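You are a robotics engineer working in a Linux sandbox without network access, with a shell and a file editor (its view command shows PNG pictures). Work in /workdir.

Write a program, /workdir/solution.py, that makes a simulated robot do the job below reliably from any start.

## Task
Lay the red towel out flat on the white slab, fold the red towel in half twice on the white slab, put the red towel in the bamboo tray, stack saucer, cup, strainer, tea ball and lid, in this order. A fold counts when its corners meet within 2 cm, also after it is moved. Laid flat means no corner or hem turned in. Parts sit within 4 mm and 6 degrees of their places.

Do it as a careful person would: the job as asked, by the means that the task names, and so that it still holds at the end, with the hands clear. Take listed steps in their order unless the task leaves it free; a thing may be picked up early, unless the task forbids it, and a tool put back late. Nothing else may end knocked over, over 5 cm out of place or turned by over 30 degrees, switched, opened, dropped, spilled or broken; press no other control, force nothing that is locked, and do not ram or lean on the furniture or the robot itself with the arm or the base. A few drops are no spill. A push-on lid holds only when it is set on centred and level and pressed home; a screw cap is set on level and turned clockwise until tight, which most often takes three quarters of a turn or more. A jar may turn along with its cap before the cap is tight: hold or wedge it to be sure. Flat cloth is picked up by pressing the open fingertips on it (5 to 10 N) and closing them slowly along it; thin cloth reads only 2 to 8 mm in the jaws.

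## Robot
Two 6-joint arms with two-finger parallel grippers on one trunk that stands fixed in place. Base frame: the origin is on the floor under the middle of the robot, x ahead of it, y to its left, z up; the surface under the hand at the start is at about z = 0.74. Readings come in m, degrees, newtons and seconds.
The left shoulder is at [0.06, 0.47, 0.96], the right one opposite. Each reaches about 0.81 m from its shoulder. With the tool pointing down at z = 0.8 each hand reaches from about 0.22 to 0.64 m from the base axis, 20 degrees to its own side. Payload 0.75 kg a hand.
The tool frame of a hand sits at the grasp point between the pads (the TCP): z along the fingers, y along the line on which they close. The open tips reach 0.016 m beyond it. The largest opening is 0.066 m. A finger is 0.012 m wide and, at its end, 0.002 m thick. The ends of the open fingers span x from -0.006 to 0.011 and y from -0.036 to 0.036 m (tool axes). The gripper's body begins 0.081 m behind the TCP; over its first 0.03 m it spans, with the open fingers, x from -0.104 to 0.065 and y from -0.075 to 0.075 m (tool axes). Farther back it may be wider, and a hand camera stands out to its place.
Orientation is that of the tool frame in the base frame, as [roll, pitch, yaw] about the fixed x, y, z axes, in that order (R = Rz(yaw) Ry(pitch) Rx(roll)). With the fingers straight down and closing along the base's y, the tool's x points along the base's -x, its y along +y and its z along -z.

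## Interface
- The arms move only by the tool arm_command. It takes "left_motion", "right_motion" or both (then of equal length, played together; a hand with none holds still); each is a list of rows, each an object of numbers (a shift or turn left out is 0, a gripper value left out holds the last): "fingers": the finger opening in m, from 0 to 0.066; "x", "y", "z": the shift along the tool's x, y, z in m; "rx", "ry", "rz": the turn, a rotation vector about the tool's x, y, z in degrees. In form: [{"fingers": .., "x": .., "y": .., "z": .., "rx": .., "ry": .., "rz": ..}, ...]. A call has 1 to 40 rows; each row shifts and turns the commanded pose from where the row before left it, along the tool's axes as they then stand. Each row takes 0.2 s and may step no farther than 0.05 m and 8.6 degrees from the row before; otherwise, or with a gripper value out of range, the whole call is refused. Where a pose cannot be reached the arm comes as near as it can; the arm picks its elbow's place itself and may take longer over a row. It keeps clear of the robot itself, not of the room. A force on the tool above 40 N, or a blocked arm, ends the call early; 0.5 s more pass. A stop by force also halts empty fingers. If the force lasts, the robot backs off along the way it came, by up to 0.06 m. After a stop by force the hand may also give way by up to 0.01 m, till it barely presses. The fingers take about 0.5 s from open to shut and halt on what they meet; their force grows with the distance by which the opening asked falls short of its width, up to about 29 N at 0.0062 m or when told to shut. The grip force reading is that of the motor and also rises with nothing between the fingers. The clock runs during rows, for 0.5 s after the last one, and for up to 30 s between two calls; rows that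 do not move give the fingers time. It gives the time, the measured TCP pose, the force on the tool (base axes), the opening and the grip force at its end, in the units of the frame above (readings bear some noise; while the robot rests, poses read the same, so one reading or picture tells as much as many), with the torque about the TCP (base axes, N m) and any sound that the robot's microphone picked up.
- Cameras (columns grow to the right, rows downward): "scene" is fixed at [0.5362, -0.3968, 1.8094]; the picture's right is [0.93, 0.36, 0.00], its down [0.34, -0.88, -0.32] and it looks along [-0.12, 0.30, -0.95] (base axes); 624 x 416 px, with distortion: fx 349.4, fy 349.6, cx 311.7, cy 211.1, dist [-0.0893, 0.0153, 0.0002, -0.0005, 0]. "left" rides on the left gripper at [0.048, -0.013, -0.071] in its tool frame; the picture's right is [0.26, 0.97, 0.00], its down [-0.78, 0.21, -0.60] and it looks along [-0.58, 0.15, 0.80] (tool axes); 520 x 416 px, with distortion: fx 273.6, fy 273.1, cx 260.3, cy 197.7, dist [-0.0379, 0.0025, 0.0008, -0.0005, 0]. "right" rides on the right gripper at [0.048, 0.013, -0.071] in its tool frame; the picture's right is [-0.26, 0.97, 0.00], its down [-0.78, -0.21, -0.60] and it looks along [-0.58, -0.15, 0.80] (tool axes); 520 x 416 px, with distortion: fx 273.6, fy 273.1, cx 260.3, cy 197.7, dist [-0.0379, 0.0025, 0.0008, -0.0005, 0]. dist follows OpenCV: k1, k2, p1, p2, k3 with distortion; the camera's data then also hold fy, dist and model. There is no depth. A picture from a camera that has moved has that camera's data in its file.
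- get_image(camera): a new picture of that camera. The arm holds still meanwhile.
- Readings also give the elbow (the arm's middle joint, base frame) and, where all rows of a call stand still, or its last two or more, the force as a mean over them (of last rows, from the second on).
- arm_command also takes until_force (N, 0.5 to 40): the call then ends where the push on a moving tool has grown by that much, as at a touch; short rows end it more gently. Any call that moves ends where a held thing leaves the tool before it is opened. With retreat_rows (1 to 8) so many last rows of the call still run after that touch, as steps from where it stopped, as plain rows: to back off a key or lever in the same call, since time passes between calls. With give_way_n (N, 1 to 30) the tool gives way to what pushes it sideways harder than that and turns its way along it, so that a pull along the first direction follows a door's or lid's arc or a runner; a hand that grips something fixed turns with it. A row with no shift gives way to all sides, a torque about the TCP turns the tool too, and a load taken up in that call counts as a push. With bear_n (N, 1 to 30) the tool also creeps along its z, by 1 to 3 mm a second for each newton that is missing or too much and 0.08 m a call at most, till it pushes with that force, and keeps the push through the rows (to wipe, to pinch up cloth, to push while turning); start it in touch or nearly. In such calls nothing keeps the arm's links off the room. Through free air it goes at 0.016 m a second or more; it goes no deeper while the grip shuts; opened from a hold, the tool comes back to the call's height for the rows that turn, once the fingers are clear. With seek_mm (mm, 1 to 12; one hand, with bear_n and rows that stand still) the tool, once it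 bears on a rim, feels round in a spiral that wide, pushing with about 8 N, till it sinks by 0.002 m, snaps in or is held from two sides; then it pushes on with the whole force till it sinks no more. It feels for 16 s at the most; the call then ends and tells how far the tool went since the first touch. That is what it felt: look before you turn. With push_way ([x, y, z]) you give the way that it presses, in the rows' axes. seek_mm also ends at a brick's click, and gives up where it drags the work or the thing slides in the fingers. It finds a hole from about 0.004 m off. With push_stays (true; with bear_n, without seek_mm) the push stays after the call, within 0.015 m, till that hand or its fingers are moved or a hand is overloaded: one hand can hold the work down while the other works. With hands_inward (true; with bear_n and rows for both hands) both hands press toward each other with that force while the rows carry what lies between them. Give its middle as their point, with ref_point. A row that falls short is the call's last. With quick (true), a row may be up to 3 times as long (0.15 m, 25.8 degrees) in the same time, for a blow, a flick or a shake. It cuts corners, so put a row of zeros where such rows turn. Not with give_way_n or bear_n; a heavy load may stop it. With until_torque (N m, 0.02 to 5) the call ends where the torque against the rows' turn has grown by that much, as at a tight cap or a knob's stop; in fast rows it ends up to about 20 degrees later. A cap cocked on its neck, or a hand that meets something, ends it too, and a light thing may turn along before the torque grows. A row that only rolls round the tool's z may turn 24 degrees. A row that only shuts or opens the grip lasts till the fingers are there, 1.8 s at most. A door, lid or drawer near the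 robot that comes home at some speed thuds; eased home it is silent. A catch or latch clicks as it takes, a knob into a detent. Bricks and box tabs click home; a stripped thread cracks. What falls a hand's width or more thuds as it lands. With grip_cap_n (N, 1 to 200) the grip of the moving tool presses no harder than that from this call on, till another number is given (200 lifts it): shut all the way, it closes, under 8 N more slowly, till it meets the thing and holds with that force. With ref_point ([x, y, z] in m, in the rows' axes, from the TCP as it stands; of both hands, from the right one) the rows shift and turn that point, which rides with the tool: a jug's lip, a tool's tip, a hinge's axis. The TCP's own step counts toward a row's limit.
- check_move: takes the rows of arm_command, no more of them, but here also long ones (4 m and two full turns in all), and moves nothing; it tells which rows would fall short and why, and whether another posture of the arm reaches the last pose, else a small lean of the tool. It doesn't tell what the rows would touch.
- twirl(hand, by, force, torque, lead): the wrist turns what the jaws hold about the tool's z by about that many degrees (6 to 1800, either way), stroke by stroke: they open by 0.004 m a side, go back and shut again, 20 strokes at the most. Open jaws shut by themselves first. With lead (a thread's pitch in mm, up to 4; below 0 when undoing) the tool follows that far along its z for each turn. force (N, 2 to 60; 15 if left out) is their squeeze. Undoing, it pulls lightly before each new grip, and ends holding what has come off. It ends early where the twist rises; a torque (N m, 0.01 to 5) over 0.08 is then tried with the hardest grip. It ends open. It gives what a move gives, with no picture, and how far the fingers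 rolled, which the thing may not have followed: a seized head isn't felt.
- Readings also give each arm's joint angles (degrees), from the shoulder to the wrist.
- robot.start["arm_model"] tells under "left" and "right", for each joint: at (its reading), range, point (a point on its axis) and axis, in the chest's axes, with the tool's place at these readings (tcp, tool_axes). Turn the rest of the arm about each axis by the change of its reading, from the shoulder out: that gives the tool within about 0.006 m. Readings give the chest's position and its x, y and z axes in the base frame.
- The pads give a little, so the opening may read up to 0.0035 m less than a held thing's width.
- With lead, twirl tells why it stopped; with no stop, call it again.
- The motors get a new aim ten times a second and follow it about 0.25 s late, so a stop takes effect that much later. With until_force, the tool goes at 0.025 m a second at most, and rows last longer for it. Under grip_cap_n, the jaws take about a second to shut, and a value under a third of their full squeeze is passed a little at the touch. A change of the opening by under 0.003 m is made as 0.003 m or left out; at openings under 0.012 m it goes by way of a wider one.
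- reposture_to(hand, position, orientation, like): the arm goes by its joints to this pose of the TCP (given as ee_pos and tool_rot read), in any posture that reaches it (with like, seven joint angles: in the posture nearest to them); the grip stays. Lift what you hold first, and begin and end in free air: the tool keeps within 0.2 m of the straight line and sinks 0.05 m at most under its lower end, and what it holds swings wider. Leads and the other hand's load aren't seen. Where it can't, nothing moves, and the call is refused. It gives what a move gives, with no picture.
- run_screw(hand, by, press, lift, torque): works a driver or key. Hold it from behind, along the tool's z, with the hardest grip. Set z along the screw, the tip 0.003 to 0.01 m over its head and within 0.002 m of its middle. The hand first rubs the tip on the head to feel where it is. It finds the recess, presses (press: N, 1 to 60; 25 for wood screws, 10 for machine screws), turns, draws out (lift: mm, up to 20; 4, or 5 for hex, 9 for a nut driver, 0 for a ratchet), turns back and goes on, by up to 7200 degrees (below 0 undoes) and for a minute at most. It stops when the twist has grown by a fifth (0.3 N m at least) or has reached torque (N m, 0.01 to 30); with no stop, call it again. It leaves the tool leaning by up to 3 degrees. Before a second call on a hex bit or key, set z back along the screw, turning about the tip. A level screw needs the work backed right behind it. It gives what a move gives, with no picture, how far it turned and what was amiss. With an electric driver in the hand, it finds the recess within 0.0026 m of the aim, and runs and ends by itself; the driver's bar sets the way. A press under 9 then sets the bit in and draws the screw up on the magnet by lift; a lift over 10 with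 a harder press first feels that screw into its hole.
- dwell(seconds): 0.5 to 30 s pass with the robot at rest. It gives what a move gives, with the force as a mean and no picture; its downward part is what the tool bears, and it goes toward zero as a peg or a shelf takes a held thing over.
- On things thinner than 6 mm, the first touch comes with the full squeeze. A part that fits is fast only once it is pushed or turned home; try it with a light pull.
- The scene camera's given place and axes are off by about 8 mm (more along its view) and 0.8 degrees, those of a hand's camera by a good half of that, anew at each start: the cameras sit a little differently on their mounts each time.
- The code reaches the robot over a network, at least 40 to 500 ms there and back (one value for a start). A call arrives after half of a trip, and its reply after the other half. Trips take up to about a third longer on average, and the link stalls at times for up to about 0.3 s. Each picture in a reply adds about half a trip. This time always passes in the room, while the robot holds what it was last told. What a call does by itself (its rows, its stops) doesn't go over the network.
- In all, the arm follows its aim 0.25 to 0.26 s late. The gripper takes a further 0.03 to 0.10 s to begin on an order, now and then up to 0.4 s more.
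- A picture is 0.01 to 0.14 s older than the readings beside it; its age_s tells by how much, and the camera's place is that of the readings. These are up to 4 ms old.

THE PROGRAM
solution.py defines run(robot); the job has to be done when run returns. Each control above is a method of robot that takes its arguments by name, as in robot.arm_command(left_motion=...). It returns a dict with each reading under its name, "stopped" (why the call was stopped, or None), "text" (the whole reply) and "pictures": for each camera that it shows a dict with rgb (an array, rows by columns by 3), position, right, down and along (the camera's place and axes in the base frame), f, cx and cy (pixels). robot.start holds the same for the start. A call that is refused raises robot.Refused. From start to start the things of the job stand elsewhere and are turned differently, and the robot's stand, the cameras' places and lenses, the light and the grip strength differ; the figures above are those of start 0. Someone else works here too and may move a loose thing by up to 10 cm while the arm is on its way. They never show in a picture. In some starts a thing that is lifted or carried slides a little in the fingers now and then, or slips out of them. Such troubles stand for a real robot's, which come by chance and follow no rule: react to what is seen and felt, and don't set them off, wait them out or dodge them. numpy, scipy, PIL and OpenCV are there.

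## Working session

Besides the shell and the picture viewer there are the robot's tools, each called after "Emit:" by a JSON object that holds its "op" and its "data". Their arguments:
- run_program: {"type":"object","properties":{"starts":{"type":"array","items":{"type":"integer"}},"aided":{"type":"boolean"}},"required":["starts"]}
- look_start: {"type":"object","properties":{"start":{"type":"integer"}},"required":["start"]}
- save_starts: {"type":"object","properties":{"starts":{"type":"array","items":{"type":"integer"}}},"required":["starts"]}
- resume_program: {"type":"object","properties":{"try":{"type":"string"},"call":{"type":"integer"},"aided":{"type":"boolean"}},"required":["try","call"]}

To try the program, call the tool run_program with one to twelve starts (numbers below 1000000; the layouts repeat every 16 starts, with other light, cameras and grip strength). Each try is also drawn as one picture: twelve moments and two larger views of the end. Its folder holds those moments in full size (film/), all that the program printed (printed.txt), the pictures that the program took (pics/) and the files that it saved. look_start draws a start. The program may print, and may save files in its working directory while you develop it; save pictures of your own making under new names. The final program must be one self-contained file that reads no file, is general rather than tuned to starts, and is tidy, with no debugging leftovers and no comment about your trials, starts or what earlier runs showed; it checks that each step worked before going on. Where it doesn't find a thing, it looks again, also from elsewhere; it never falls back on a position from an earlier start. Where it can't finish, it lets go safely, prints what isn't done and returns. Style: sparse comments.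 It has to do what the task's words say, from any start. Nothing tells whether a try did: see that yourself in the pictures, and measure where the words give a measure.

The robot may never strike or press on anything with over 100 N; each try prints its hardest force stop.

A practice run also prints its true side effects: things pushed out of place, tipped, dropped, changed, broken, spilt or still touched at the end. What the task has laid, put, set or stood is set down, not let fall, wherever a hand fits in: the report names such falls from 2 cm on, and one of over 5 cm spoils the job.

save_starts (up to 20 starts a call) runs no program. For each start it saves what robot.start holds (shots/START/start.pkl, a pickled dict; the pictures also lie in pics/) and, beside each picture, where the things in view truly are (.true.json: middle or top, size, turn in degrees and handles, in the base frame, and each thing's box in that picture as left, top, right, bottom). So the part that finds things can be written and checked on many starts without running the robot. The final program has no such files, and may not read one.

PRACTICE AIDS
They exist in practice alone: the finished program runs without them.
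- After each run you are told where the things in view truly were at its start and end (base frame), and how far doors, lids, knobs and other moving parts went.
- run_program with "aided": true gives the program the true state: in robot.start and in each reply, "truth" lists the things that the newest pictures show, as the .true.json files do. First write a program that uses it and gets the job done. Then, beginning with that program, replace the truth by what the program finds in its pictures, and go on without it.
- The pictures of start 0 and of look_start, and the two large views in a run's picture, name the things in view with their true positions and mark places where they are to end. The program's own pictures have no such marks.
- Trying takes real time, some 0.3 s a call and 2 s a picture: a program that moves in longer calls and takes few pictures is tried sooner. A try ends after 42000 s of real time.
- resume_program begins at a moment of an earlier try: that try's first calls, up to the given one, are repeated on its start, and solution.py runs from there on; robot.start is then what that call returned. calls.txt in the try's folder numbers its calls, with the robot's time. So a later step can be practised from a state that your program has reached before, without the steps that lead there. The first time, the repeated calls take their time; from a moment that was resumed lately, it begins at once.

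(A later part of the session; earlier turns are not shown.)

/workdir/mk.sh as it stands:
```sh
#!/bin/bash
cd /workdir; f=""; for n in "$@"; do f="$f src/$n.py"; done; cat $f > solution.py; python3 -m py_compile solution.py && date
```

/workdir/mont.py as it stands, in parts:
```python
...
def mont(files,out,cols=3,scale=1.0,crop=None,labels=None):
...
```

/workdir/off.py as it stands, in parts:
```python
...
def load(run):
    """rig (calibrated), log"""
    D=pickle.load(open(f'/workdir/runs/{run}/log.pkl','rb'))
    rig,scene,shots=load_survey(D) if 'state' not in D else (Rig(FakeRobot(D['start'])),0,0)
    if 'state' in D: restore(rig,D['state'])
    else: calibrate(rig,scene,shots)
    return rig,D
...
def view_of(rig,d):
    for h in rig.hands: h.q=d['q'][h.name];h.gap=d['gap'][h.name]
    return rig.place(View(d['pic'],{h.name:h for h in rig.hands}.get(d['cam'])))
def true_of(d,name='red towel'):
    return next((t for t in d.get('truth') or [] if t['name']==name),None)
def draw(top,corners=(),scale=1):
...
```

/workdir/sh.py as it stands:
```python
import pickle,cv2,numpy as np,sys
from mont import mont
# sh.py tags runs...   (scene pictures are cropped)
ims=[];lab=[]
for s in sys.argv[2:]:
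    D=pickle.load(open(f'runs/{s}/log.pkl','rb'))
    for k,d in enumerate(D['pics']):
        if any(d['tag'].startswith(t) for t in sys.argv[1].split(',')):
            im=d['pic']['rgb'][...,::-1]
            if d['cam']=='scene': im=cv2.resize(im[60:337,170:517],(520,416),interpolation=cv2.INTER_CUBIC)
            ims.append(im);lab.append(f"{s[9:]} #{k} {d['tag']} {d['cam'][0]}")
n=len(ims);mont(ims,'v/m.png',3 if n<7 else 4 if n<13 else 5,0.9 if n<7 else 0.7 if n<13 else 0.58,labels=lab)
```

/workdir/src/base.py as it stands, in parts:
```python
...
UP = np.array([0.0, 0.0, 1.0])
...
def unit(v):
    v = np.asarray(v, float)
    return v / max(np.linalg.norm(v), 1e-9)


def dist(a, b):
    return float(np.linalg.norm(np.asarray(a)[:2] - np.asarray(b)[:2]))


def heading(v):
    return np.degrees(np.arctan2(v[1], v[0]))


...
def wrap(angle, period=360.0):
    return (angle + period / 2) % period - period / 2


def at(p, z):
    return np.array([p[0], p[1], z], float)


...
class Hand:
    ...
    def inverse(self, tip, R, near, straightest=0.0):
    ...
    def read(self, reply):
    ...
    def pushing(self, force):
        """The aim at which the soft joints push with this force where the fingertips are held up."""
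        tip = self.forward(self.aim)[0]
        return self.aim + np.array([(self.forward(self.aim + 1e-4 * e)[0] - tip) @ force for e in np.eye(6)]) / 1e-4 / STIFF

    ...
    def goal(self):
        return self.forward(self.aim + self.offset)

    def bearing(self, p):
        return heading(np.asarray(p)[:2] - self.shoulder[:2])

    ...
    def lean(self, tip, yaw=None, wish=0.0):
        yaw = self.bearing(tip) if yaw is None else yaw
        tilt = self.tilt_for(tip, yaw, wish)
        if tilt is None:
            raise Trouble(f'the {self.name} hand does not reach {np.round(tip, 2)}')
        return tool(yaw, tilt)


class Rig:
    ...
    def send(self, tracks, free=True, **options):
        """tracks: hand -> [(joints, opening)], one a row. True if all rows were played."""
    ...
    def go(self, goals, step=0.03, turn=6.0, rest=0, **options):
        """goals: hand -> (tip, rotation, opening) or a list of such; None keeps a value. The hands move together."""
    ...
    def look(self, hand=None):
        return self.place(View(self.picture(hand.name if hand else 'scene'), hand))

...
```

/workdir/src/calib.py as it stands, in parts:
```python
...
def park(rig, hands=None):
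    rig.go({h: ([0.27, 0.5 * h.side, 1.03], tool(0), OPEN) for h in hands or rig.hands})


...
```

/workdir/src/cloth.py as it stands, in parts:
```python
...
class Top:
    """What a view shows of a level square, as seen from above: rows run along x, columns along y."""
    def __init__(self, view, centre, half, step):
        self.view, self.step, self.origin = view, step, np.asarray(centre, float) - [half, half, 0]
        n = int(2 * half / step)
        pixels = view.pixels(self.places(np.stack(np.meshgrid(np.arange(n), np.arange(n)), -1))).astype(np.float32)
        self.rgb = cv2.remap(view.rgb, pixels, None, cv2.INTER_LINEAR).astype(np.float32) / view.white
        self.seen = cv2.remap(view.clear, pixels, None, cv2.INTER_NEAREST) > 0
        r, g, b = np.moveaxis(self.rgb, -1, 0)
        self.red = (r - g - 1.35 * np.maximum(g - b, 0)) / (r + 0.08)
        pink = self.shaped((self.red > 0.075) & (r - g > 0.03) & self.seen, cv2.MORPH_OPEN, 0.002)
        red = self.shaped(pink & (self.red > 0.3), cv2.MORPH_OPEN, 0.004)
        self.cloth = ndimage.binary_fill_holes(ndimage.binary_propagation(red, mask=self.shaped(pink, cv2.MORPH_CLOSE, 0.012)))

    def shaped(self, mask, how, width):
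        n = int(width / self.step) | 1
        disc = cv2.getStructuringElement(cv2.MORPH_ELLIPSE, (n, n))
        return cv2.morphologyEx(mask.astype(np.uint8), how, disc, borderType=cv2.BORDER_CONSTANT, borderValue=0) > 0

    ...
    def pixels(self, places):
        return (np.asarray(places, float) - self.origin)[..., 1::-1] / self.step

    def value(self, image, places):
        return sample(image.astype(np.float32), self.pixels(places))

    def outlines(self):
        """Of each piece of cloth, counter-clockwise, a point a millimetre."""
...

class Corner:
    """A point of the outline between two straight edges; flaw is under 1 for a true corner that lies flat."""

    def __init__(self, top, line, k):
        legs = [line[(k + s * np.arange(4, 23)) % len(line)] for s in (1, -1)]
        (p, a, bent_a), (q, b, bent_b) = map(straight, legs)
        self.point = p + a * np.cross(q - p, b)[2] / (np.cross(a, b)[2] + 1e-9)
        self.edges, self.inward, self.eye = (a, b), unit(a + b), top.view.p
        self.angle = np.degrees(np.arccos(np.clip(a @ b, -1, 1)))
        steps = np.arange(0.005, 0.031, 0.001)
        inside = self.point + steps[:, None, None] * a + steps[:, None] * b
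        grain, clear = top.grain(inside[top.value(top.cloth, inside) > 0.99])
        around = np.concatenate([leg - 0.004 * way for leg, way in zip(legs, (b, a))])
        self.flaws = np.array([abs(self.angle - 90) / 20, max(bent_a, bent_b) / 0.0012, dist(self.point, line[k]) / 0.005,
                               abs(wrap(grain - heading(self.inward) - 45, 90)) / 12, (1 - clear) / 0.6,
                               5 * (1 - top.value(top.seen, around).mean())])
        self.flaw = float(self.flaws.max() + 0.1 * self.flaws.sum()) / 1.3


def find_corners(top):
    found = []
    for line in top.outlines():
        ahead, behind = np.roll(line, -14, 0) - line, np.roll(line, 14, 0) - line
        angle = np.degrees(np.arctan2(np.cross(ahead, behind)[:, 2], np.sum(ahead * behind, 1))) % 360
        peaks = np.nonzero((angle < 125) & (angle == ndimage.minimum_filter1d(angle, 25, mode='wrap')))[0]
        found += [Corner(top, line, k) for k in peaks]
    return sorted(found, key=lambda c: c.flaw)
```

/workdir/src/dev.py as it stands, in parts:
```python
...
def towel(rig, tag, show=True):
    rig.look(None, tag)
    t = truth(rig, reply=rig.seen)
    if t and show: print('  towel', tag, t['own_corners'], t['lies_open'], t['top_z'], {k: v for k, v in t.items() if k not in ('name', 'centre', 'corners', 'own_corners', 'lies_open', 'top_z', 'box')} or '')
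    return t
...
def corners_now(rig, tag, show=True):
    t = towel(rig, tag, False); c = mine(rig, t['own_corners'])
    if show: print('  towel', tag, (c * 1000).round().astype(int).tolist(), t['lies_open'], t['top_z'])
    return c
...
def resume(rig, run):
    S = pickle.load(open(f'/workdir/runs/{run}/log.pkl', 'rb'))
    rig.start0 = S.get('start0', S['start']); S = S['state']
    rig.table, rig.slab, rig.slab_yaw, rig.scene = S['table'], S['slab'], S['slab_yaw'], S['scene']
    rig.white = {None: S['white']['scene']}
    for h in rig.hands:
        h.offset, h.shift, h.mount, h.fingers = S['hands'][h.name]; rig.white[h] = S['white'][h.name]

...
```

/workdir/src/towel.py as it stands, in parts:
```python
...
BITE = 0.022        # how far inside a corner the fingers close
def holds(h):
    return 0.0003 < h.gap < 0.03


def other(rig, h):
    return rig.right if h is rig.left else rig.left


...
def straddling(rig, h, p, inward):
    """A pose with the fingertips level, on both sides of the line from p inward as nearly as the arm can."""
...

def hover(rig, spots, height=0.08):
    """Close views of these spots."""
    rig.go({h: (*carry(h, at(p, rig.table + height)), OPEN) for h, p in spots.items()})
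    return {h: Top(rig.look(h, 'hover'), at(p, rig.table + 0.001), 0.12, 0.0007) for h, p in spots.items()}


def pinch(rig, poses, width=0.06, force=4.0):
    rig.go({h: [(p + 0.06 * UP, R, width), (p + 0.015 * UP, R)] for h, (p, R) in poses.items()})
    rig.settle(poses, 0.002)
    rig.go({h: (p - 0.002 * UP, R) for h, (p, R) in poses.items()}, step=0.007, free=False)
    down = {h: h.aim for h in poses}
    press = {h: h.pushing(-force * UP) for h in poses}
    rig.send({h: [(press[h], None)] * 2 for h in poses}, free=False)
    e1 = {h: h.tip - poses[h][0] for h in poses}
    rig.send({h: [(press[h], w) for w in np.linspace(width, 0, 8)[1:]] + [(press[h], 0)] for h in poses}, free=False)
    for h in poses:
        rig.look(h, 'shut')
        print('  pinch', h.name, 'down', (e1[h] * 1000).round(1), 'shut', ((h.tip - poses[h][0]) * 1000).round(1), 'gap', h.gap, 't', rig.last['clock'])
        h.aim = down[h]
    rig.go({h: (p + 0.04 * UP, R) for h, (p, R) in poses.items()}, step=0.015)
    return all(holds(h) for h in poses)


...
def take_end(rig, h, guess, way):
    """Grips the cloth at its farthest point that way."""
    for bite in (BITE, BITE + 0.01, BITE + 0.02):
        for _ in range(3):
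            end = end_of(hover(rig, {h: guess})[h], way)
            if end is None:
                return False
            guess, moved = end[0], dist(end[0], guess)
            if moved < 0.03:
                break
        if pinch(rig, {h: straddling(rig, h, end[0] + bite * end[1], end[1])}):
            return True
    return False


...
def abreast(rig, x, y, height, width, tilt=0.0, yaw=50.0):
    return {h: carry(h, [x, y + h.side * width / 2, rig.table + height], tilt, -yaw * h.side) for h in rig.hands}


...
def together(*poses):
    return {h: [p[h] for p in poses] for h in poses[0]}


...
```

View /workdir/v/m.png

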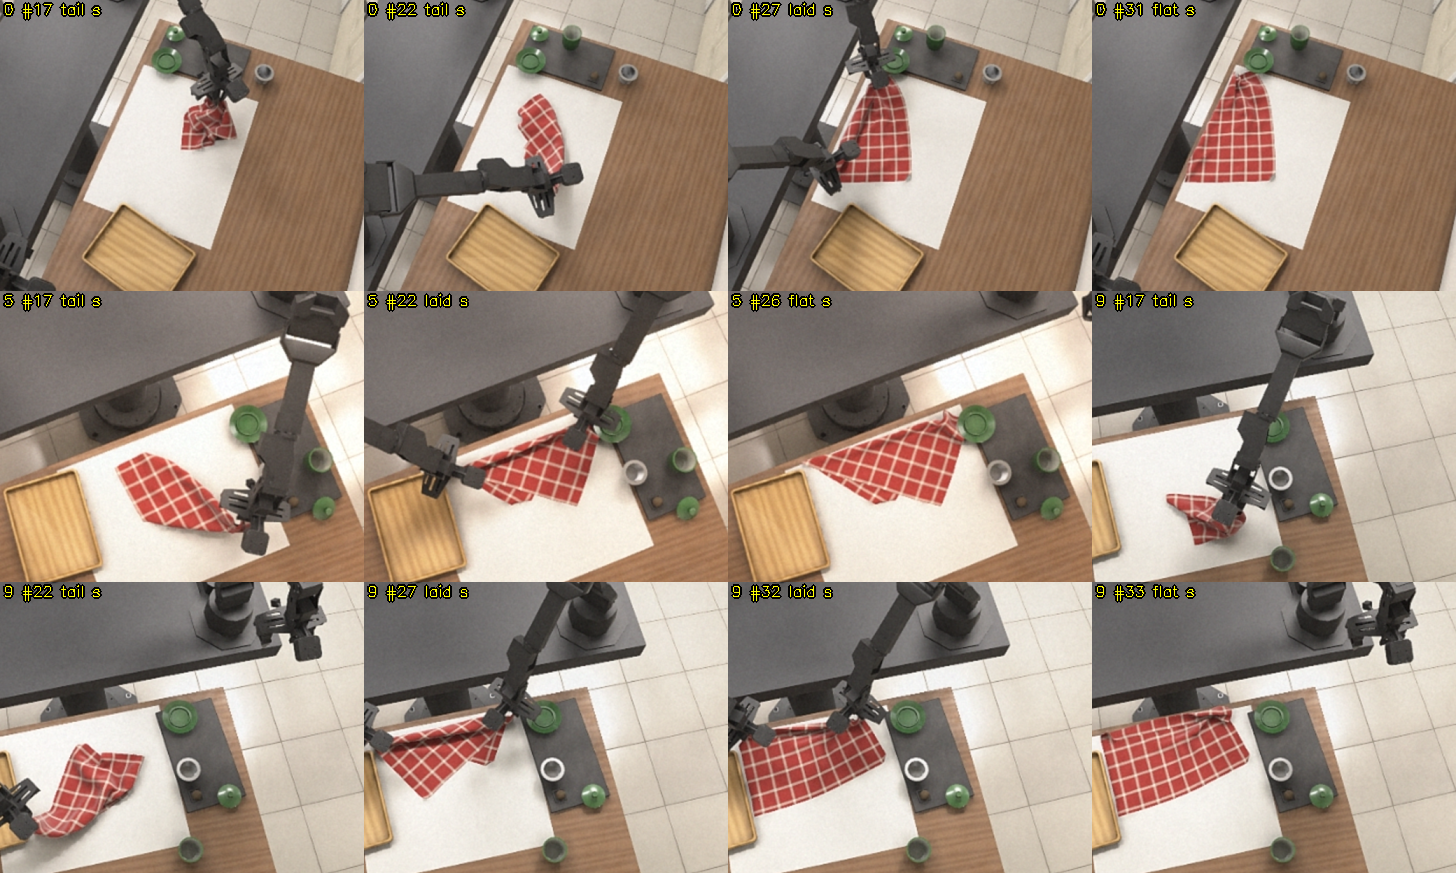

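```bash
cd /workdir && cat > t1.py <<'E'
from off import *
ims=[];lab=[]
for run,ks in [('014_start9',(26,27,31,33)),('014_start0',(26,31))]:
    rig,D=load(run)
    for k in ks:
        d=D['pics'][k];v=view_of(rig,d);t=true_of(d)
        c=v.pixels(np.mean(t['own_corners'],0)).astype(int)
        im=np.pad(v.rgb,((100,100),(100,100),(0,0)))[c[1]+10:c[1]+190,c[0]+10:c[0]+190,::-1]
        ims.append(cv2.resize(im,None,fx=2.6,fy=2.6,interpolation=cv2.INTER_CUBIC));lab.append(run[4:]+d['tag'])
mont(ims,'v/m.png',3,labels=lab)
print(t)
E
python3 t1.py
```

```text
{'name': 'red towel', 'centre': [0.33, 0.019, 0.744], 'corners': [[0.252, 0.186, 0.746], [0.252, -0.209, 0.741], [0.49, -0.112, 0.746], [0.318, 0.234, 0.746]], 'top_z': 0.768, 'own_corners': [[0.252, -0.209, 0.741], [0.348, 0.143, 0.752], [0.318, 0.234, 0.746], [0.489, -0.099, 0.757]], 'lies_open': 0.7}
```

View /workdir/v/m.png

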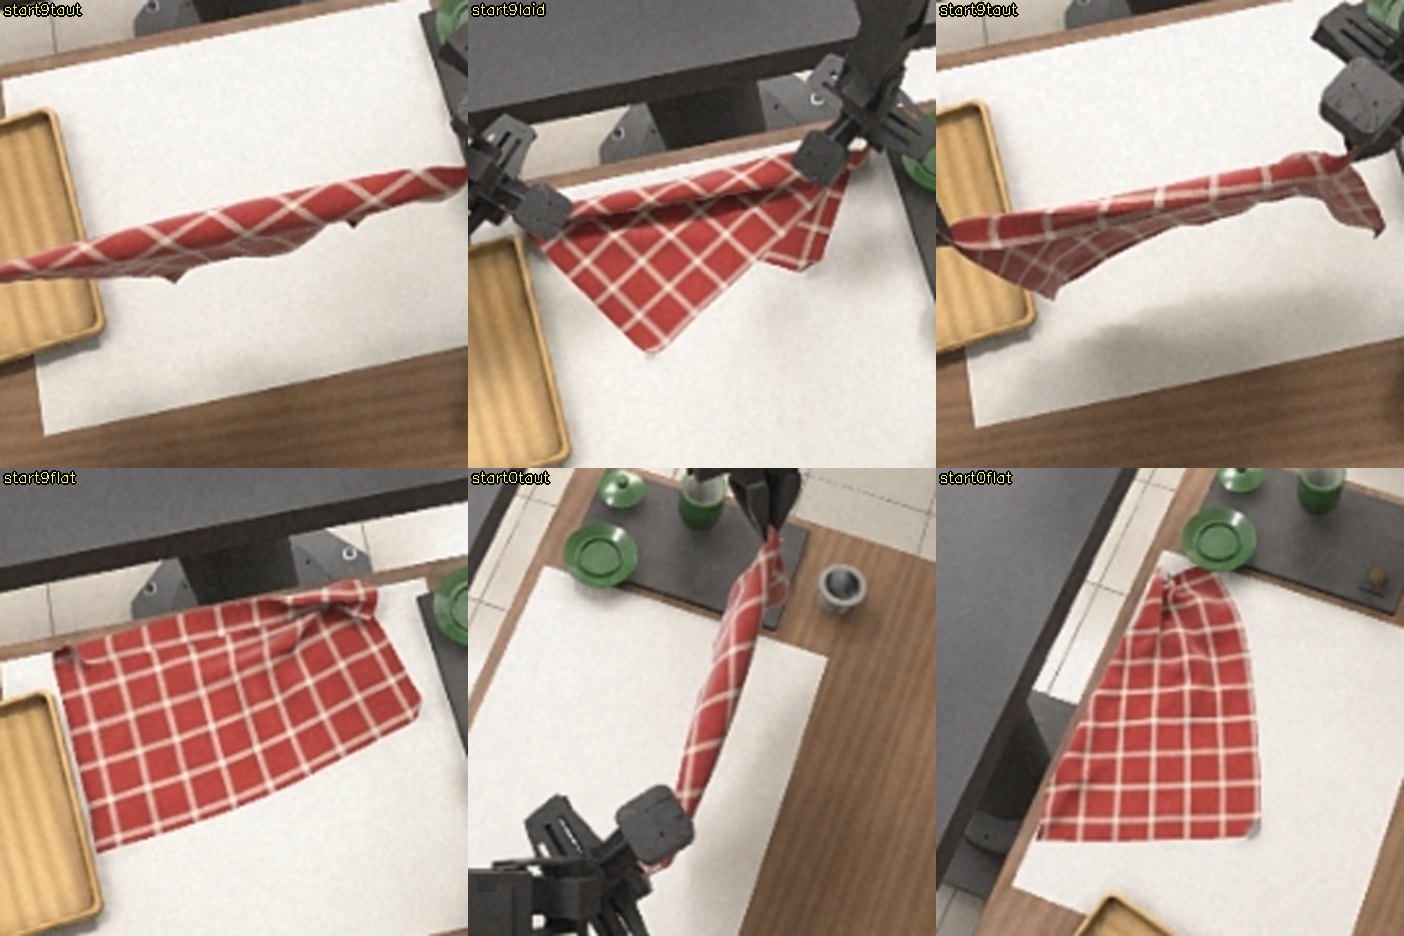

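```bash
cd /workdir
tail -1 runs/014_start9/calls.txt; cat > src/e6.py <<'E'

def edges_of(corner, toward):
    """The corner's edge that runs most nearly that way, and its other one."""
    return sorted(corner.edges, key=lambda e: -e @ toward)

def on_edge(rig, h, corner, toward, width, inset=0.009):
    a, b = edges_of(corner, toward)
    p = at(corner.point + (0.007 + width / 2) * a + inset * b, rig.table)
    yaw = h.bearing(p) + wrap(heading(a) + 90 - h.bearing(p), 180)
    return p, h.lean(p, yaw)

def any_corner(rig, h, guess):
    found = [c for c in find_corners(hover(rig, {h: guess})[h]) if dist(c.point, guess) < 0.03]
    print('   corners', [((c.point * 1000).round()[:2].tolist(), c.flaws.round(1).tolist()) for c in found[:2]])
    return found[0]

def job(rig):
    L, R = rig.hands
    resume(rig, '014_start9'); s = rig.slab
    c = corners_now(rig, 'begin')
    cl, cr = any_corner(rig, L, c[1]), any_corner(rig, R, c[0])
    W = 0.03
    ok = pinch(rig, {L: on_edge(rig, L, cl, cr.point - cl.point, W), R: on_edge(rig, R, cr, cl.point - cr.point, W)}, width=W, force=5)
    if not ok: return
    y = 0.015
    rig.go(together(abreast(rig, 0.42, y, 0.15, 0.29, 0, 0), abreast(rig, 0.32, y, 0.30, 0.29, 0, 0)), step=0.025)
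    for w in (0.30, 0.315, 0.33):
        rig.go(abreast(rig, 0.32, y, 0.30, w, 0, 0), step=0.006, free=False); print(w, dist(L.tip, R.tip), L.gap, R.gap)
    w = dist(L.tip, R.tip) - 0.002
    corners_now(rig, 'taut')
    rig.go(together(abreast(rig, 0.28, y, 0.25, w, 0, 0), abreast(rig, 0.36, y, 0.19, w, 0, 0), abreast(rig, 0.5, y, 0.04, w, 0, 0), abreast(rig, 0.55, y, 0.012, w, 0, 0)), step=0.02)
    corners_now(rig, 'laid')
    rig.go(abreast(rig, 0.55, y, -0.002, w, 0, 0), step=0.007, free=False)
    tracks = {}
    for h in rig.hands:
        p, Rt = h.goal; tracks[h] = []
        for k in range(7):
            o = 0.006 * k
            h.aim = h.inverse(p + [0, h.side * o / 2, 0], Rt, h.aim + h.offset) - h.offset
            tracks[h].append((h.pushing(-3 * UP), o))
    down = {h: h.aim for h in rig.hands}
    rig.send(tracks, free=False)
    for h in rig.hands: rig.look(h, 'opened'); h.aim = down[h]
    rig.go({h: (h.goal[0] + 0.04 * UP,) for h in rig.hands}, step=0.015)
    c = corners_now(rig, 'x', False)
    hover(rig, {L: c[1], R: c[0]}); hover(rig, {L: c[2], R: c[3]})
    park(rig)
    corners_now(rig, 'flat')
E
./mk.sh base cam calib cloth dev towel e6
```

```text
99 169.7 s get_image
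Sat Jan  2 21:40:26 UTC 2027
```

Emit:
{"op": "resume_program", "data": {"try": "014_start9", "call": 99, "aided": true}}

```text
start 9: the program crashed; ended at 173 s after 3 calls; force stops 0; side effects: none; picture: runs/015_start9/film.png
truly, at the start (base frame, m): red towel middle [0.563, 0.052, 0.76], its own corners [[0.603, 0.163, 0.741], [0.512, 0.047, 0.741], [0.54, -0.07, 0.741], [0.663, 0.089, 0.741]], 22% lying open; white slab top [0.448, -0.02, 0.74], turned -90.0 degrees; towel tray top [0.435, -0.298, 0.746], turned -84.0 degrees; green saucer middle [0.303, 0.278, 0.757], turned -137.0 degrees; green tea cup middle [0.668, 0.216, 0.773], turned -141.0 degrees; tea strainer middle [0.464, 0.261, 0.771], turned 169.0 degrees; pressed tea ball middle [0.53, 0.27, 0.762], turned -87.0 degrees; green cup lid middle [0.551, 0.357, 0.766], turned -88.0 degrees; bamboo tray middle [0.435, -0.298, 0.751], turned -84.0 degrees
truly, at the end (base frame, m): red towel middle [0.334, -0.01, 0.744], its own corners [[0.49, -0.188, 0.745], [0.404, 0.187, 0.754], [0.292, 0.155, 0.756], [0.249, -0.181, 0.769]], 78% lying open; white slab top [0.448, -0.02, 0.74], turned -90.0 degrees; towel tray top [0.435, -0.298, 0.746], turned -84.0 degrees; green saucer middle [0.303, 0.278, 0.757], turned -137.0 degrees; green tea cup middle [0.668, 0.216, 0.773], turned -141.0 degrees; tea strainer middle [0.464, 0.261, 0.771], turned 169.0 degrees; pressed tea ball middle [0.53, 0.27, 0.762], turned -87.0 degrees; green cup lid middle [0.551, 0.357, 0.766], turned -88.0 degrees; tea board middle [0.415, 0.309, 0.747], turned -86.0 degrees; bamboo tray middle [0.435, -0.298, 0.751], turned -84.0 degrees
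  towel begin [[492, -184, 744], [402, 190, 753], [290, 157, 755], [251, -179, 768]] 0.78 0.769
   corners []
Traceback (most recent call last):
  File "solution.py", line 621, in run
    try: job(rig)
         ~~~^^^^^
  File "solution.py", line 834, in job
    cl, cr = any_corner(rig, L, c[1]), any_corner(rig, R, c[0])
             ~~~~~~~~~~^^^^^^^^^^^^^^
  File "solution.py", line 828, in any_corner
    return found[0]
           ~~~~~^^^
IndexError: list index out of range
```

```bash
cd /workdir && cat > hv.py <<'E'
from off import *
# hv.py tags runs: raw hand pictures beside their top views
ims=[];lab=[]
for run in sys.argv[2:]:
    rig,D=load(run)
    for k,d in enumerate(D['pics']):
        if any(d['tag'].startswith(t) for t in sys.argv[1].split(',')) and d['cam']!='scene':
            v=view_of(rig,d);top=Top(v,at(v.hand.tip,rig.table+0.001),0.1,0.0007)
            ims+=[cv2.resize(v.rgb[...,::-1],(356,285),interpolation=cv2.INTER_AREA),draw(top,find_corners(top))];lab+=[f"{run[9:]} #{k} {d['tag']} {d['cam'][0]}",'']
mont(ims,'v/m.png',4,labels=lab)
E
python3 hv.py hover 015_start9 014_start0
```

```text
(no output)
```

View /workdir/v/m.png

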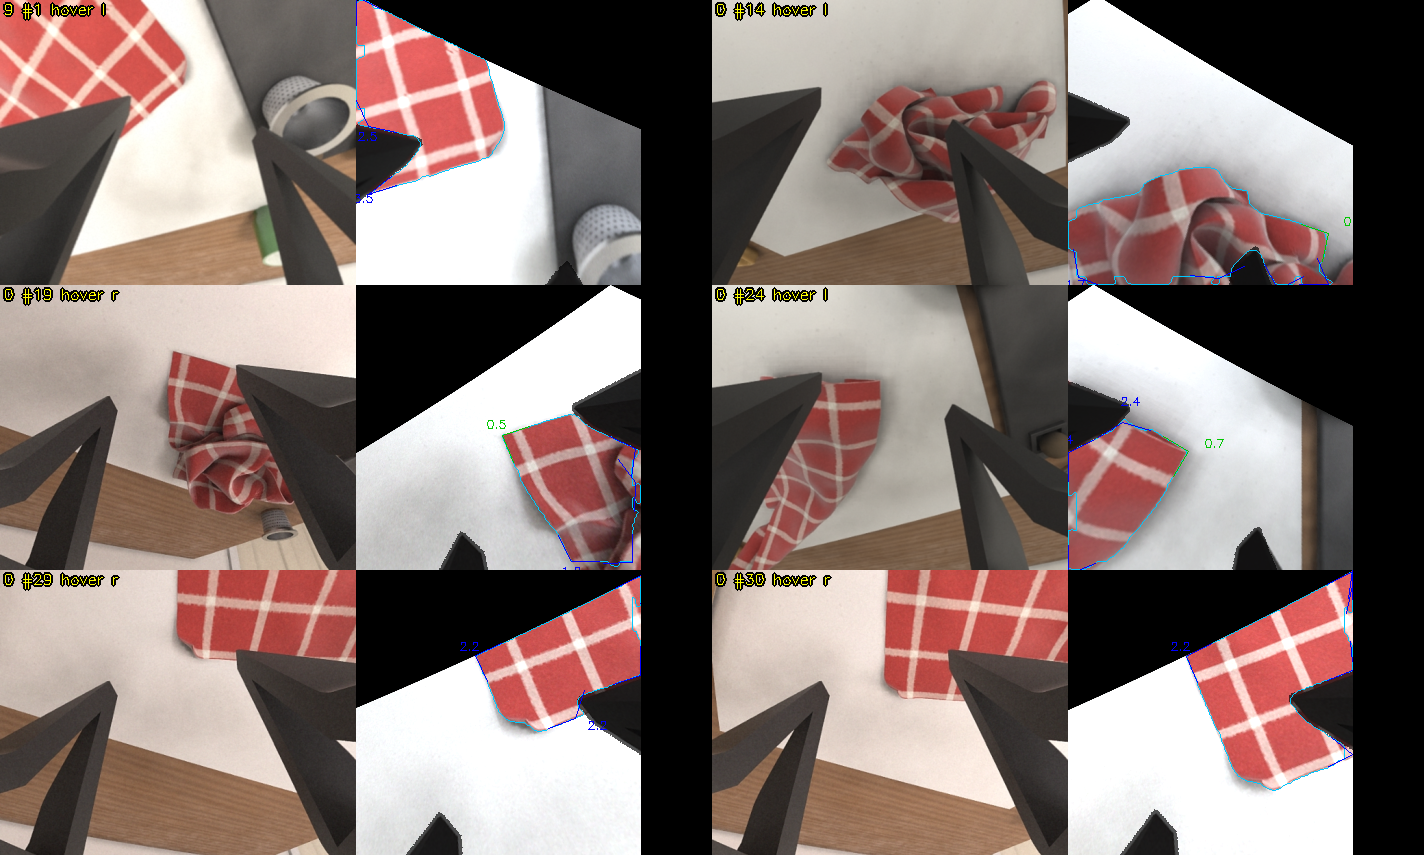

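```bash
cd /workdir && python3 - <<'E'
s=open('src/cloth.py').read()
i=s.index('class Corner:')
s=s[:i]+'''class Corner:
    """Where two straight edges of the outline meet. flaw is under 1 for a corner of the towel; ear is how much of its tip is missing."""

    def __init__(self, top, line, k):
        legs = [line[(k + s * np.arange(16, 46)) % len(line)] for s in (1, -1)]
        legs = [leg[top.value(top.open, leg) > 0.99] for leg in legs]
        self.flaw, self.point = np.inf, line[k]
        if min(map(len, legs)) < 12:
            return
        (p, a, bent_a), (q, b, bent_b) = map(straight, legs)
        self.point = p + a * np.cross(q - p, b)[2] / (np.cross(a, b)[2] + 1e-9)
        self.edges, self.inward = (a, b), unit(a + b)
        self.ear = float(np.linalg.norm(line - self.point, axis=1).min())
        steps = np.arange(0.008, 0.05, 0.001)
        inside = self.point + steps[:, None, None] * a + steps[:, None] * b
        grain, clear = top.grain(inside[top.value(top.cloth & top.open, inside) > 0.99])
        self.flaws = np.array([abs(np.degrees(np.arccos(np.clip(a @ b, -1, 1))) - 90) / 20, max(bent_a, bent_b) / 0.002, self.ear / 0.022,
                               abs(wrap(grain - heading(self.inward) - 45, 90)) / 14, (1 - clear) / 0.7])
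        self.flaw = float(self.flaws.max() + 0.1 * self.flaws.sum()) / 1.3


def find_corners(top):
    found = []
    for line in top.outlines():
        ahead, behind = np.roll(line, -28, 0) - line, np.roll(line, 28, 0) - line
        angle = np.degrees(np.arctan2(np.cross(ahead, behind)[:, 2], np.sum(ahead * behind, 1))) % 360
        peaks = (angle < 135) & (angle == ndimage.minimum_filter1d(angle, 35, mode='wrap')) & (top.value(top.open, line) > 0.99)
        found += [Corner(top, line, k) for k in np.nonzero(peaks)[0]]
    return sorted((c for c in found if c.flaw < 3), key=lambda c: c.flaw)
'''
s=s.replace("""        r, g, b = np.moveaxis(self.rgb, -1, 0)
""","""        self.open = self.shaped(self.seen, cv2.MORPH_ERODE, 0.008)
        r, g, b = np.moveaxis(self.rgb, -1, 0)
""")
open('src/cloth.py','w').write(s)
s=open('src/towel.py').read()
s=s.replace("def hover(rig, spots, height=0.08):","def hover(rig, spots, height=0.12):").replace("0.12, 0.0007)","0.13, 0.0008)")
open('src/towel.py','w').write(s)
s=open('src/e6.py').read()
s=s.replace("""    found = [c for c in find_corners(hover(rig, {h: guess})[h]) if dist(c.point, guess) < 0.03]""","""    found = [c for c in find_corners(hover(rig, {h: guess + [-0.03, 0, 0]})[h]) if dist(c.point, guess) < 0.04]""")
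open('src/e6.py','w').write(s)
E
python3 hv.py hover 015_start9 014_start0; ./mk.sh base cam calib cloth dev towel e6
```

```text
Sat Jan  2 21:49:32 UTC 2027
```

Emit:
{"op": "resume_program", "data": {"try": "014_start9", "call": 99, "aided": true}}

```text
start 9: the program ran to its end; ended at 211 s after 33 calls; force stops 0; side effects: none; picture: runs/016_start9/film.png
truly, at the start (base frame, m): red towel middle [0.563, 0.052, 0.76], its own corners [[0.603, 0.163, 0.741], [0.512, 0.047, 0.741], [0.54, -0.07, 0.741], [0.663, 0.089, 0.741]], 22% lying open; white slab top [0.448, -0.02, 0.74], turned -90.0 degrees; towel tray top [0.435, -0.298, 0.746], turned -84.0 degrees; green saucer middle [0.303, 0.278, 0.757], turned -137.0 degrees; green tea cup middle [0.668, 0.216, 0.773], turned -141.0 degrees; tea strainer middle [0.464, 0.261, 0.771], turned 169.0 degrees; pressed tea ball middle [0.53, 0.27, 0.762], turned -87.0 degrees; green cup lid middle [0.551, 0.357, 0.766], turned -88.0 degrees; bamboo tray middle [0.435, -0.298, 0.751], turned -84.0 degrees
truly, at the end (base frame, m): red towel middle [0.334, -0.01, 0.744], its own corners [[0.49, -0.189, 0.742], [0.405, 0.184, 0.752], [0.288, 0.159, 0.762], [0.249, -0.181, 0.769]], 78% lying open; white slab top [0.448, -0.02, 0.74], turned -90.0 degrees; towel tray top [0.433, -0.303, 0.746], turned -86.0 degrees; green saucer middle [0.303, 0.278, 0.757], turned -137.0 degrees; green tea cup middle [0.668, 0.216, 0.773], turned -141.0 degrees; tea strainer middle [0.464, 0.261, 0.771], turned 169.0 degrees; pressed tea ball middle [0.53, 0.27, 0.762], turned -87.0 degrees; green cup lid middle [0.551, 0.357, 0.766], turned -88.0 degrees; tea board middle [0.415, 0.309,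 0.747], turned -86.0 degrees; bamboo tray middle [0.433, -0.303, 0.751], turned -86.0 degrees
  towel begin [[492, -184, 744], [402, 190, 753], [290, 157, 755], [251, -179, 768]] 0.78 0.769
   corners [([408.0, 202.0], [0.0, 0.1, 0.5, 0.0, 0.3])]
   corners [([492.0, -186.0], [0.2, 0.1, 0.1, 0.1, 0.3])]
!! call not played 184.4 stopped in row 3 (left hand): the held thing left the tool; the commanded pose is now the measured one []
  pinch left down [ 0.  -0.3  0.3] shut [0.5 1.4 1. ] gap 0.0168 t 184.4
  pinch right down [-0.1  0.7  0.6] shut [-0.1  4.1  0.9] gap 0.0161 t 184.4
0.3 0.2998435109306064 0.0173 0.0183
0.315 0.31202909511427235 0.0173 0.0183
0.33 0.3283965080365351 0.0173 0.0183
  towel taut [[492, -185, 741], [403, 187, 751], [286, 161, 761], [251, -179, 768]] 0.78 0.769
  towel laid [[492, -185, 741], [403, 187, 751], [286, 161, 761], [251, -179, 768]] 0.78 0.769
  towel flat [[492, -185, 741], [403, 187, 751], [286, 161, 761], [251, -179, 768]] 0.78 0.769
```

```bash
cd /workdir && python3 sh.py shut,taut,laid,opened,hover,flat 016_start9
```

```text
(no output)
```

View /workdir/v/m.png

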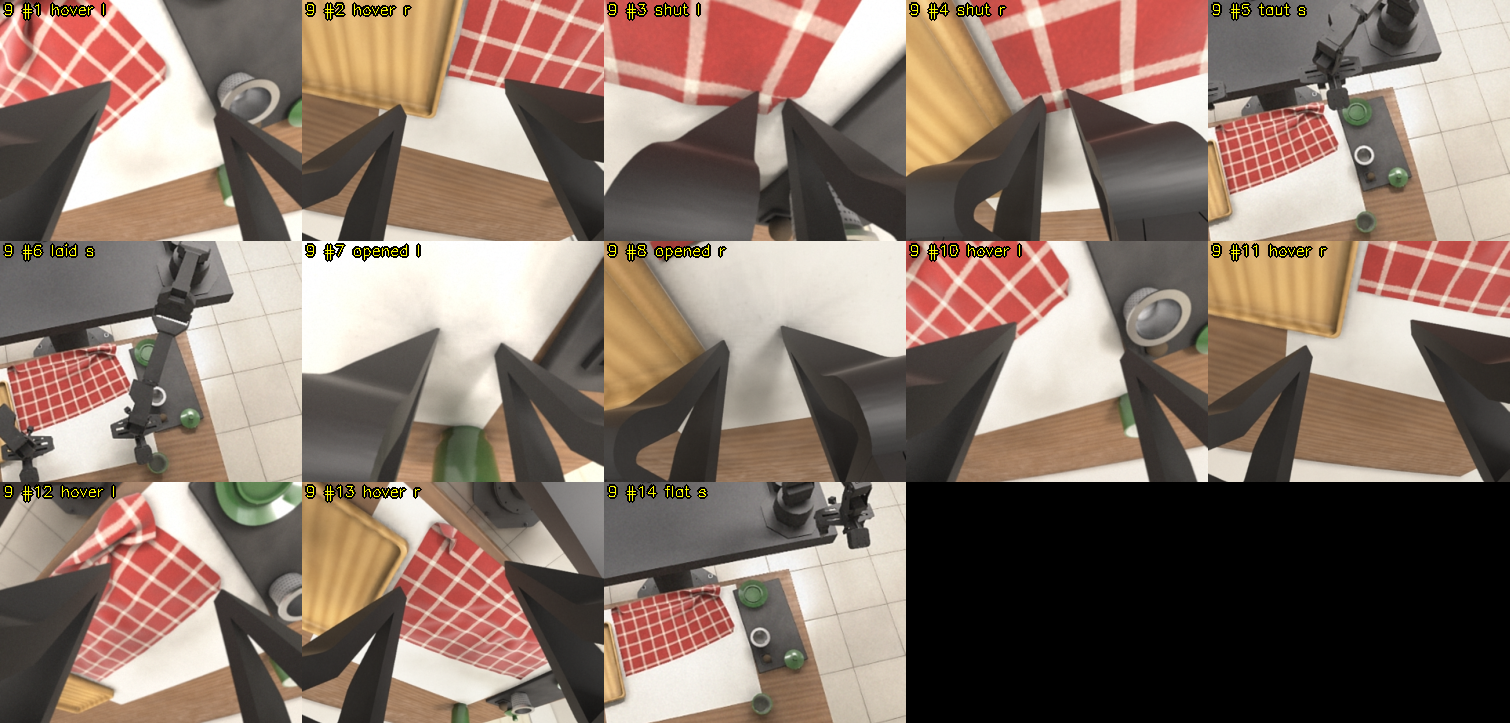

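```bash
cd /workdir && python3 - <<'E'
s=open('src/towel.py').read()
i=s.index("    press = {h: h.pushing(-force * UP) for h in poses}");j=s.index("    for h in poses:\n        rig.look(h, 'shut')")
s=s[:i]+'''    for _ in range(3):
        rows = int(max(h.gap for h in poses) / 0.009) + 2
        shut = {h: [None, None, *np.linspace(h.gap, 0, rows + 1)[1:], 0] for h in poses}
        e1 = {h: h.tip - poses[h][0] for h in poses}
        if rig.send({h: [(h.pushing(-force * UP), w) for w in shut[h]] for h in poses}, free=False):
            break
'''+s[j:]
s=s.replace("return 0.0003 < h.gap < 0.03","return 0.0003 < h.gap < 0.016")
open('src/towel.py','w').write(s)
s=open('src/e6.py').read()
s=s.replace("(0.007 + width / 2) * a + inset * b","(0.016 + width / 2) * a + inset * b").replace("inset=0.009","inset=0.012").replace("(0.30, 0.315, 0.33)","(0.29, 0.305, 0.315)").replace("0.29, 0, 0","0.28, 0, 0")
open('src/e6.py','w').write(s)
E
./mk.sh base cam calib cloth dev towel e6
```

```text
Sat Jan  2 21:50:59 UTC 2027
```

Emit:
{"op": "resume_program", "data": {"try": "014_start9", "call": 99, "aided": true}}

```text
start 9: the program ran to its end; ended at 188 s after 13 calls; force stops 0; side effects: none; picture: runs/017_start9/film.png
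truly, at the start (base frame, m): red towel middle [0.563, 0.052, 0.76], its own corners [[0.603, 0.163, 0.741], [0.512, 0.047, 0.741], [0.54, -0.07, 0.741], [0.663, 0.089, 0.741]], 22% lying open; white slab top [0.448, -0.02, 0.74], turned -90.0 degrees; towel tray top [0.435, -0.298, 0.746], turned -84.0 degrees; green saucer middle [0.303, 0.278, 0.757], turned -137.0 degrees; green tea cup middle [0.668, 0.216, 0.773], turned -141.0 degrees; tea strainer middle [0.464, 0.261, 0.771], turned 169.0 degrees; pressed tea ball middle [0.53, 0.27, 0.762], turned -87.0 degrees; green cup lid middle [0.551, 0.357, 0.766], turned -88.0 degrees; bamboo tray middle [0.435, -0.298, 0.751], turned -84.0 degrees
truly, at the end (base frame, m): red towel middle [0.336, -0.011, 0.744], its own corners [[0.493, -0.183, 0.741], [0.405, 0.189, 0.755], [0.281, 0.156, 0.766], [0.259, -0.186, 0.769]], 77% lying open; white slab top [0.448, -0.02, 0.74], turned -90.0 degrees; towel tray top [0.435, -0.298, 0.746], turned -84.0 degrees; green saucer middle [0.303, 0.278, 0.757], turned -137.0 degrees; green tea cup middle [0.668, 0.216, 0.773], turned -141.0 degrees; tea strainer middle [0.464, 0.261, 0.771], turned 169.0 degrees; pressed tea ball middle [0.53, 0.27, 0.762], turned -87.0 degrees; green cup lid middle [0.551, 0.357, 0.766], turned -88.0 degrees; tea board middle [0.415, 0.309, 0.747], turned -86.0 degrees; bamboo tray middle [0.435, -0.298, 0.751], turned -84.0 degrees
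  towel begin [[492, -184, 744], [402, 190, 753], [290, 157, 755], [251, -179, 768]] 0.78 0.769
   corners [([408.0, 202.0], [0.0, 0.1, 0.5, 0.0, 0.3])]
   corners [([492.0, -186.0], [0.2, 0.2, 0.1, 0.1, 0.3])]
!! call not played 182.9 stopped in row 4 (right hand): the held thing left the tool; the commanded pose is now the measured one []
!! call not played 185.0 stopped in row 4 (right hand): the held thing left the tool; the commanded pose is now the measured one []
  pinch left down [ 2.1 -0.4  0.8] shut [ 2.  -0.5  0.5] gap 0.0 t 186.6
  pinch right down [ 2.8 -0.8  1. ] shut [ 3.1 -0.9  0.9] gap 0.0 t 186.6
```

```bash
cd /workdir && python3 sh.py shut,taut,laid,opened,hover,flat 017_start9
```

```text
(no output)
```

View /workdir/v/m.png

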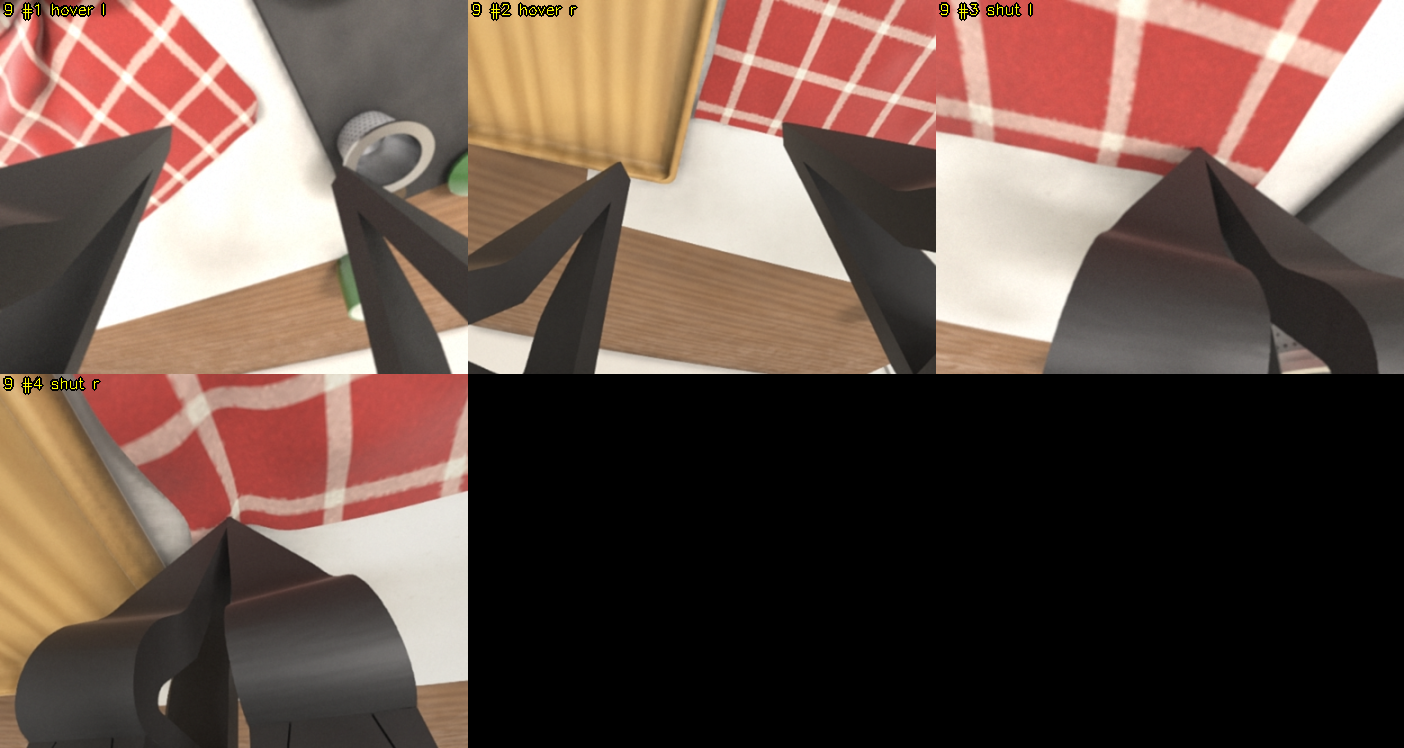

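```bash
cd /workdir && cat > src/e6.py <<'E'

def edges_of(corner, toward):
    return sorted(corner.edges, key=lambda e: -e @ toward)

def on_edge(rig, h, corner, toward, width, inset=0.012):
    a, b = edges_of(corner, toward)
    p = at(corner.point + (0.012 + width / 2) * a + inset * b, rig.table)
    yaw = h.bearing(p) + wrap(heading(a) + 90 - h.bearing(p), 180)
    return p, h.lean(p, yaw)

def any_corner(rig, h, guess):
    found = [c for c in find_corners(hover(rig, {h: guess + [-0.03, 0, 0]})[h]) if dist(c.point, guess) < 0.04]
    print('   corners', [((c.point * 1000).round()[:2].tolist(), c.flaws.round(1).tolist()) for c in found[:2]])
    return found[0]

MODE = 'straddle'
def job(rig):
    L, R = rig.hands
    resume(rig, '014_start9'); s = rig.slab
    c = corners_now(rig, 'begin')
    C = {L: any_corner(rig, L, c[1]), R: any_corner(rig, R, c[0])}
    W = 0.06
    if MODE == 'straddle':
        P = {h: straddling(rig, h, k.point + BITE * k.inward, k.inward) for h, k in C.items()}; yaw = -45
    else:
        P = {h: on_edge(rig, h, k, C[other(rig, h)].point - k.point, W) for h, k in C.items()}; yaw = 0
    print([heading(-Rt[:, 0]) for p, Rt in P.values()])
    if not pinch(rig, P, width=W, force=5): return
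    y = 0.015; w0 = dist(L.tip, R.tip)
    A = lambda x, z, w: abreast(rig, x, y, z, w, 0, yaw)
    rig.go(together(A(0.42, 0.15, w0 - 0.03), A(0.32, 0.30, w0 - 0.03)), step=0.025)
    for w in (w0 - 0.01, w0 + 0.005):
        rig.go(A(0.32, 0.30, w), step=0.006, free=False); print(w, dist(L.tip, R.tip), L.gap, R.gap)
    w = dist(L.tip, R.tip) - 0.002
    corners_now(rig, 'taut')
    rig.go(together(A(0.28, 0.25, w), A(0.36, 0.19, w), A(0.5, 0.04, w), A(0.54, 0.012, w)), step=0.02)
    corners_now(rig, 'laid')
    rig.go(A(0.54, -0.002, w), step=0.007, free=False)
    tracks = {}
    for h in rig.hands:
        p, Rt = h.goal; tracks[h] = []
        for k in range(9):
            o = 0.008 * k
            h.aim = h.inverse(p + [0, h.side * o / 2 * (MODE != 'straddle'), 0], Rt, h.aim + h.offset) - h.offset
            tracks[h].append((h.pushing(-3 * UP), o))
    down = {h: h.aim for h in rig.hands}
    rig.send(tracks, free=False)
    for h in rig.hands: rig.look(h, 'opened'); h.aim = down[h]
    rig.go({h: (h.goal[0] + 0.04 * UP,) for h in rig.hands}, step=0.015)
    c = corners_now(rig, 'x', False)
    hover(rig, {L: c[1], R: c[0]}); hover(rig, {L: c[2], R: c[3]})
    park(rig)
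    corners_now(rig, 'flat')
E
./mk.sh base cam calib cloth dev towel e6
```

```text
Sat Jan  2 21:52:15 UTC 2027
```

Emit:
{"op": "resume_program", "data": {"try": "014_start9", "call": 99, "aided": true}}

```text
start 9: the program ran to its end; ended at 190 s after 14 calls; force stops 1, the hardest at 45 N; side effects: none; picture: runs/018_start9/film.png
truly, at the start (base frame, m): red towel middle [0.563, 0.052, 0.76], its own corners [[0.603, 0.163, 0.741], [0.512, 0.047, 0.741], [0.54, -0.07, 0.741], [0.663, 0.089, 0.741]], 22% lying open; white slab top [0.448, -0.02, 0.74], turned -90.0 degrees; towel tray top [0.435, -0.298, 0.746], turned -84.0 degrees; green saucer middle [0.303, 0.278, 0.757], turned -137.0 degrees; green tea cup middle [0.668, 0.216, 0.773], turned -141.0 degrees; tea strainer middle [0.464, 0.261, 0.771], turned 169.0 degrees; pressed tea ball middle [0.53, 0.27, 0.762], turned -87.0 degrees; green cup lid middle [0.551, 0.357, 0.766], turned -88.0 degrees; bamboo tray middle [0.435, -0.298, 0.751], turned -84.0 degrees
truly, at the end (base frame, m): red towel middle [0.334, -0.01, 0.744], its own corners [[0.49, -0.188, 0.745], [0.405, 0.19, 0.754], [0.292, 0.155, 0.756], [0.249, -0.181, 0.769]], 78% lying open; white slab top [0.448, -0.02, 0.74], turned -90.0 degrees; towel tray top [0.437, -0.296, 0.746], turned -85.0 degrees; green saucer middle [0.303, 0.278, 0.757], turned -137.0 degrees; green tea cup middle [0.668, 0.216, 0.773], turned -141.0 degrees; tea strainer middle [0.464, 0.261, 0.771], turned 169.0 degrees; pressed tea ball middle [0.53, 0.27, 0.762], turned -87.0 degrees; green cup lid middle [0.551, 0.357, 0.766], turned -88.0 degrees; bamboo tray middle [0.437, -0.296, 0.751], turned -85.0 degrees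; tea board middle [0.415, 0.309, 0.747], turned -86.0 degrees
  towel begin [[492, -184, 744], [402, 190, 753], [290, 157, 755], [251, -179, 768]] 0.78 0.769
   corners [([408.0, 202.0], [0.0, 0.1, 0.5, 0.0, 0.3])]
   corners [([492.0, -186.0], [0.2, 0.2, 0.1, 0.1, 0.3])]
[np.float64(-118.14710706096423), np.float64(-41.99537855110639)]
!! call not played 184.4 stopped in row 3 (right hand): the force on the tool passed its limit at 45 N (the readings are from after the stop); the commanded pose is now the measured one []
  pinch left down [ 0.3  0.7 11.1] shut [-5.   7.1  4.8] gap 0.0 t 188.4
  pinch right down [ 4.1  3.4 22.1] shut [-1.6 -2.8  9.7] gap 0.0 t 188.4
```

```bash
cd /workdir && python3 sh.py shut,taut,laid,opened,hover,flat 018_start9; sed -i "s/^MODE = 'straddle'/MODE = 'edge'/" src/e6.py; ./mk.sh base cam calib cloth dev towel e6
```

```text
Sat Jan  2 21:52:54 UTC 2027
```

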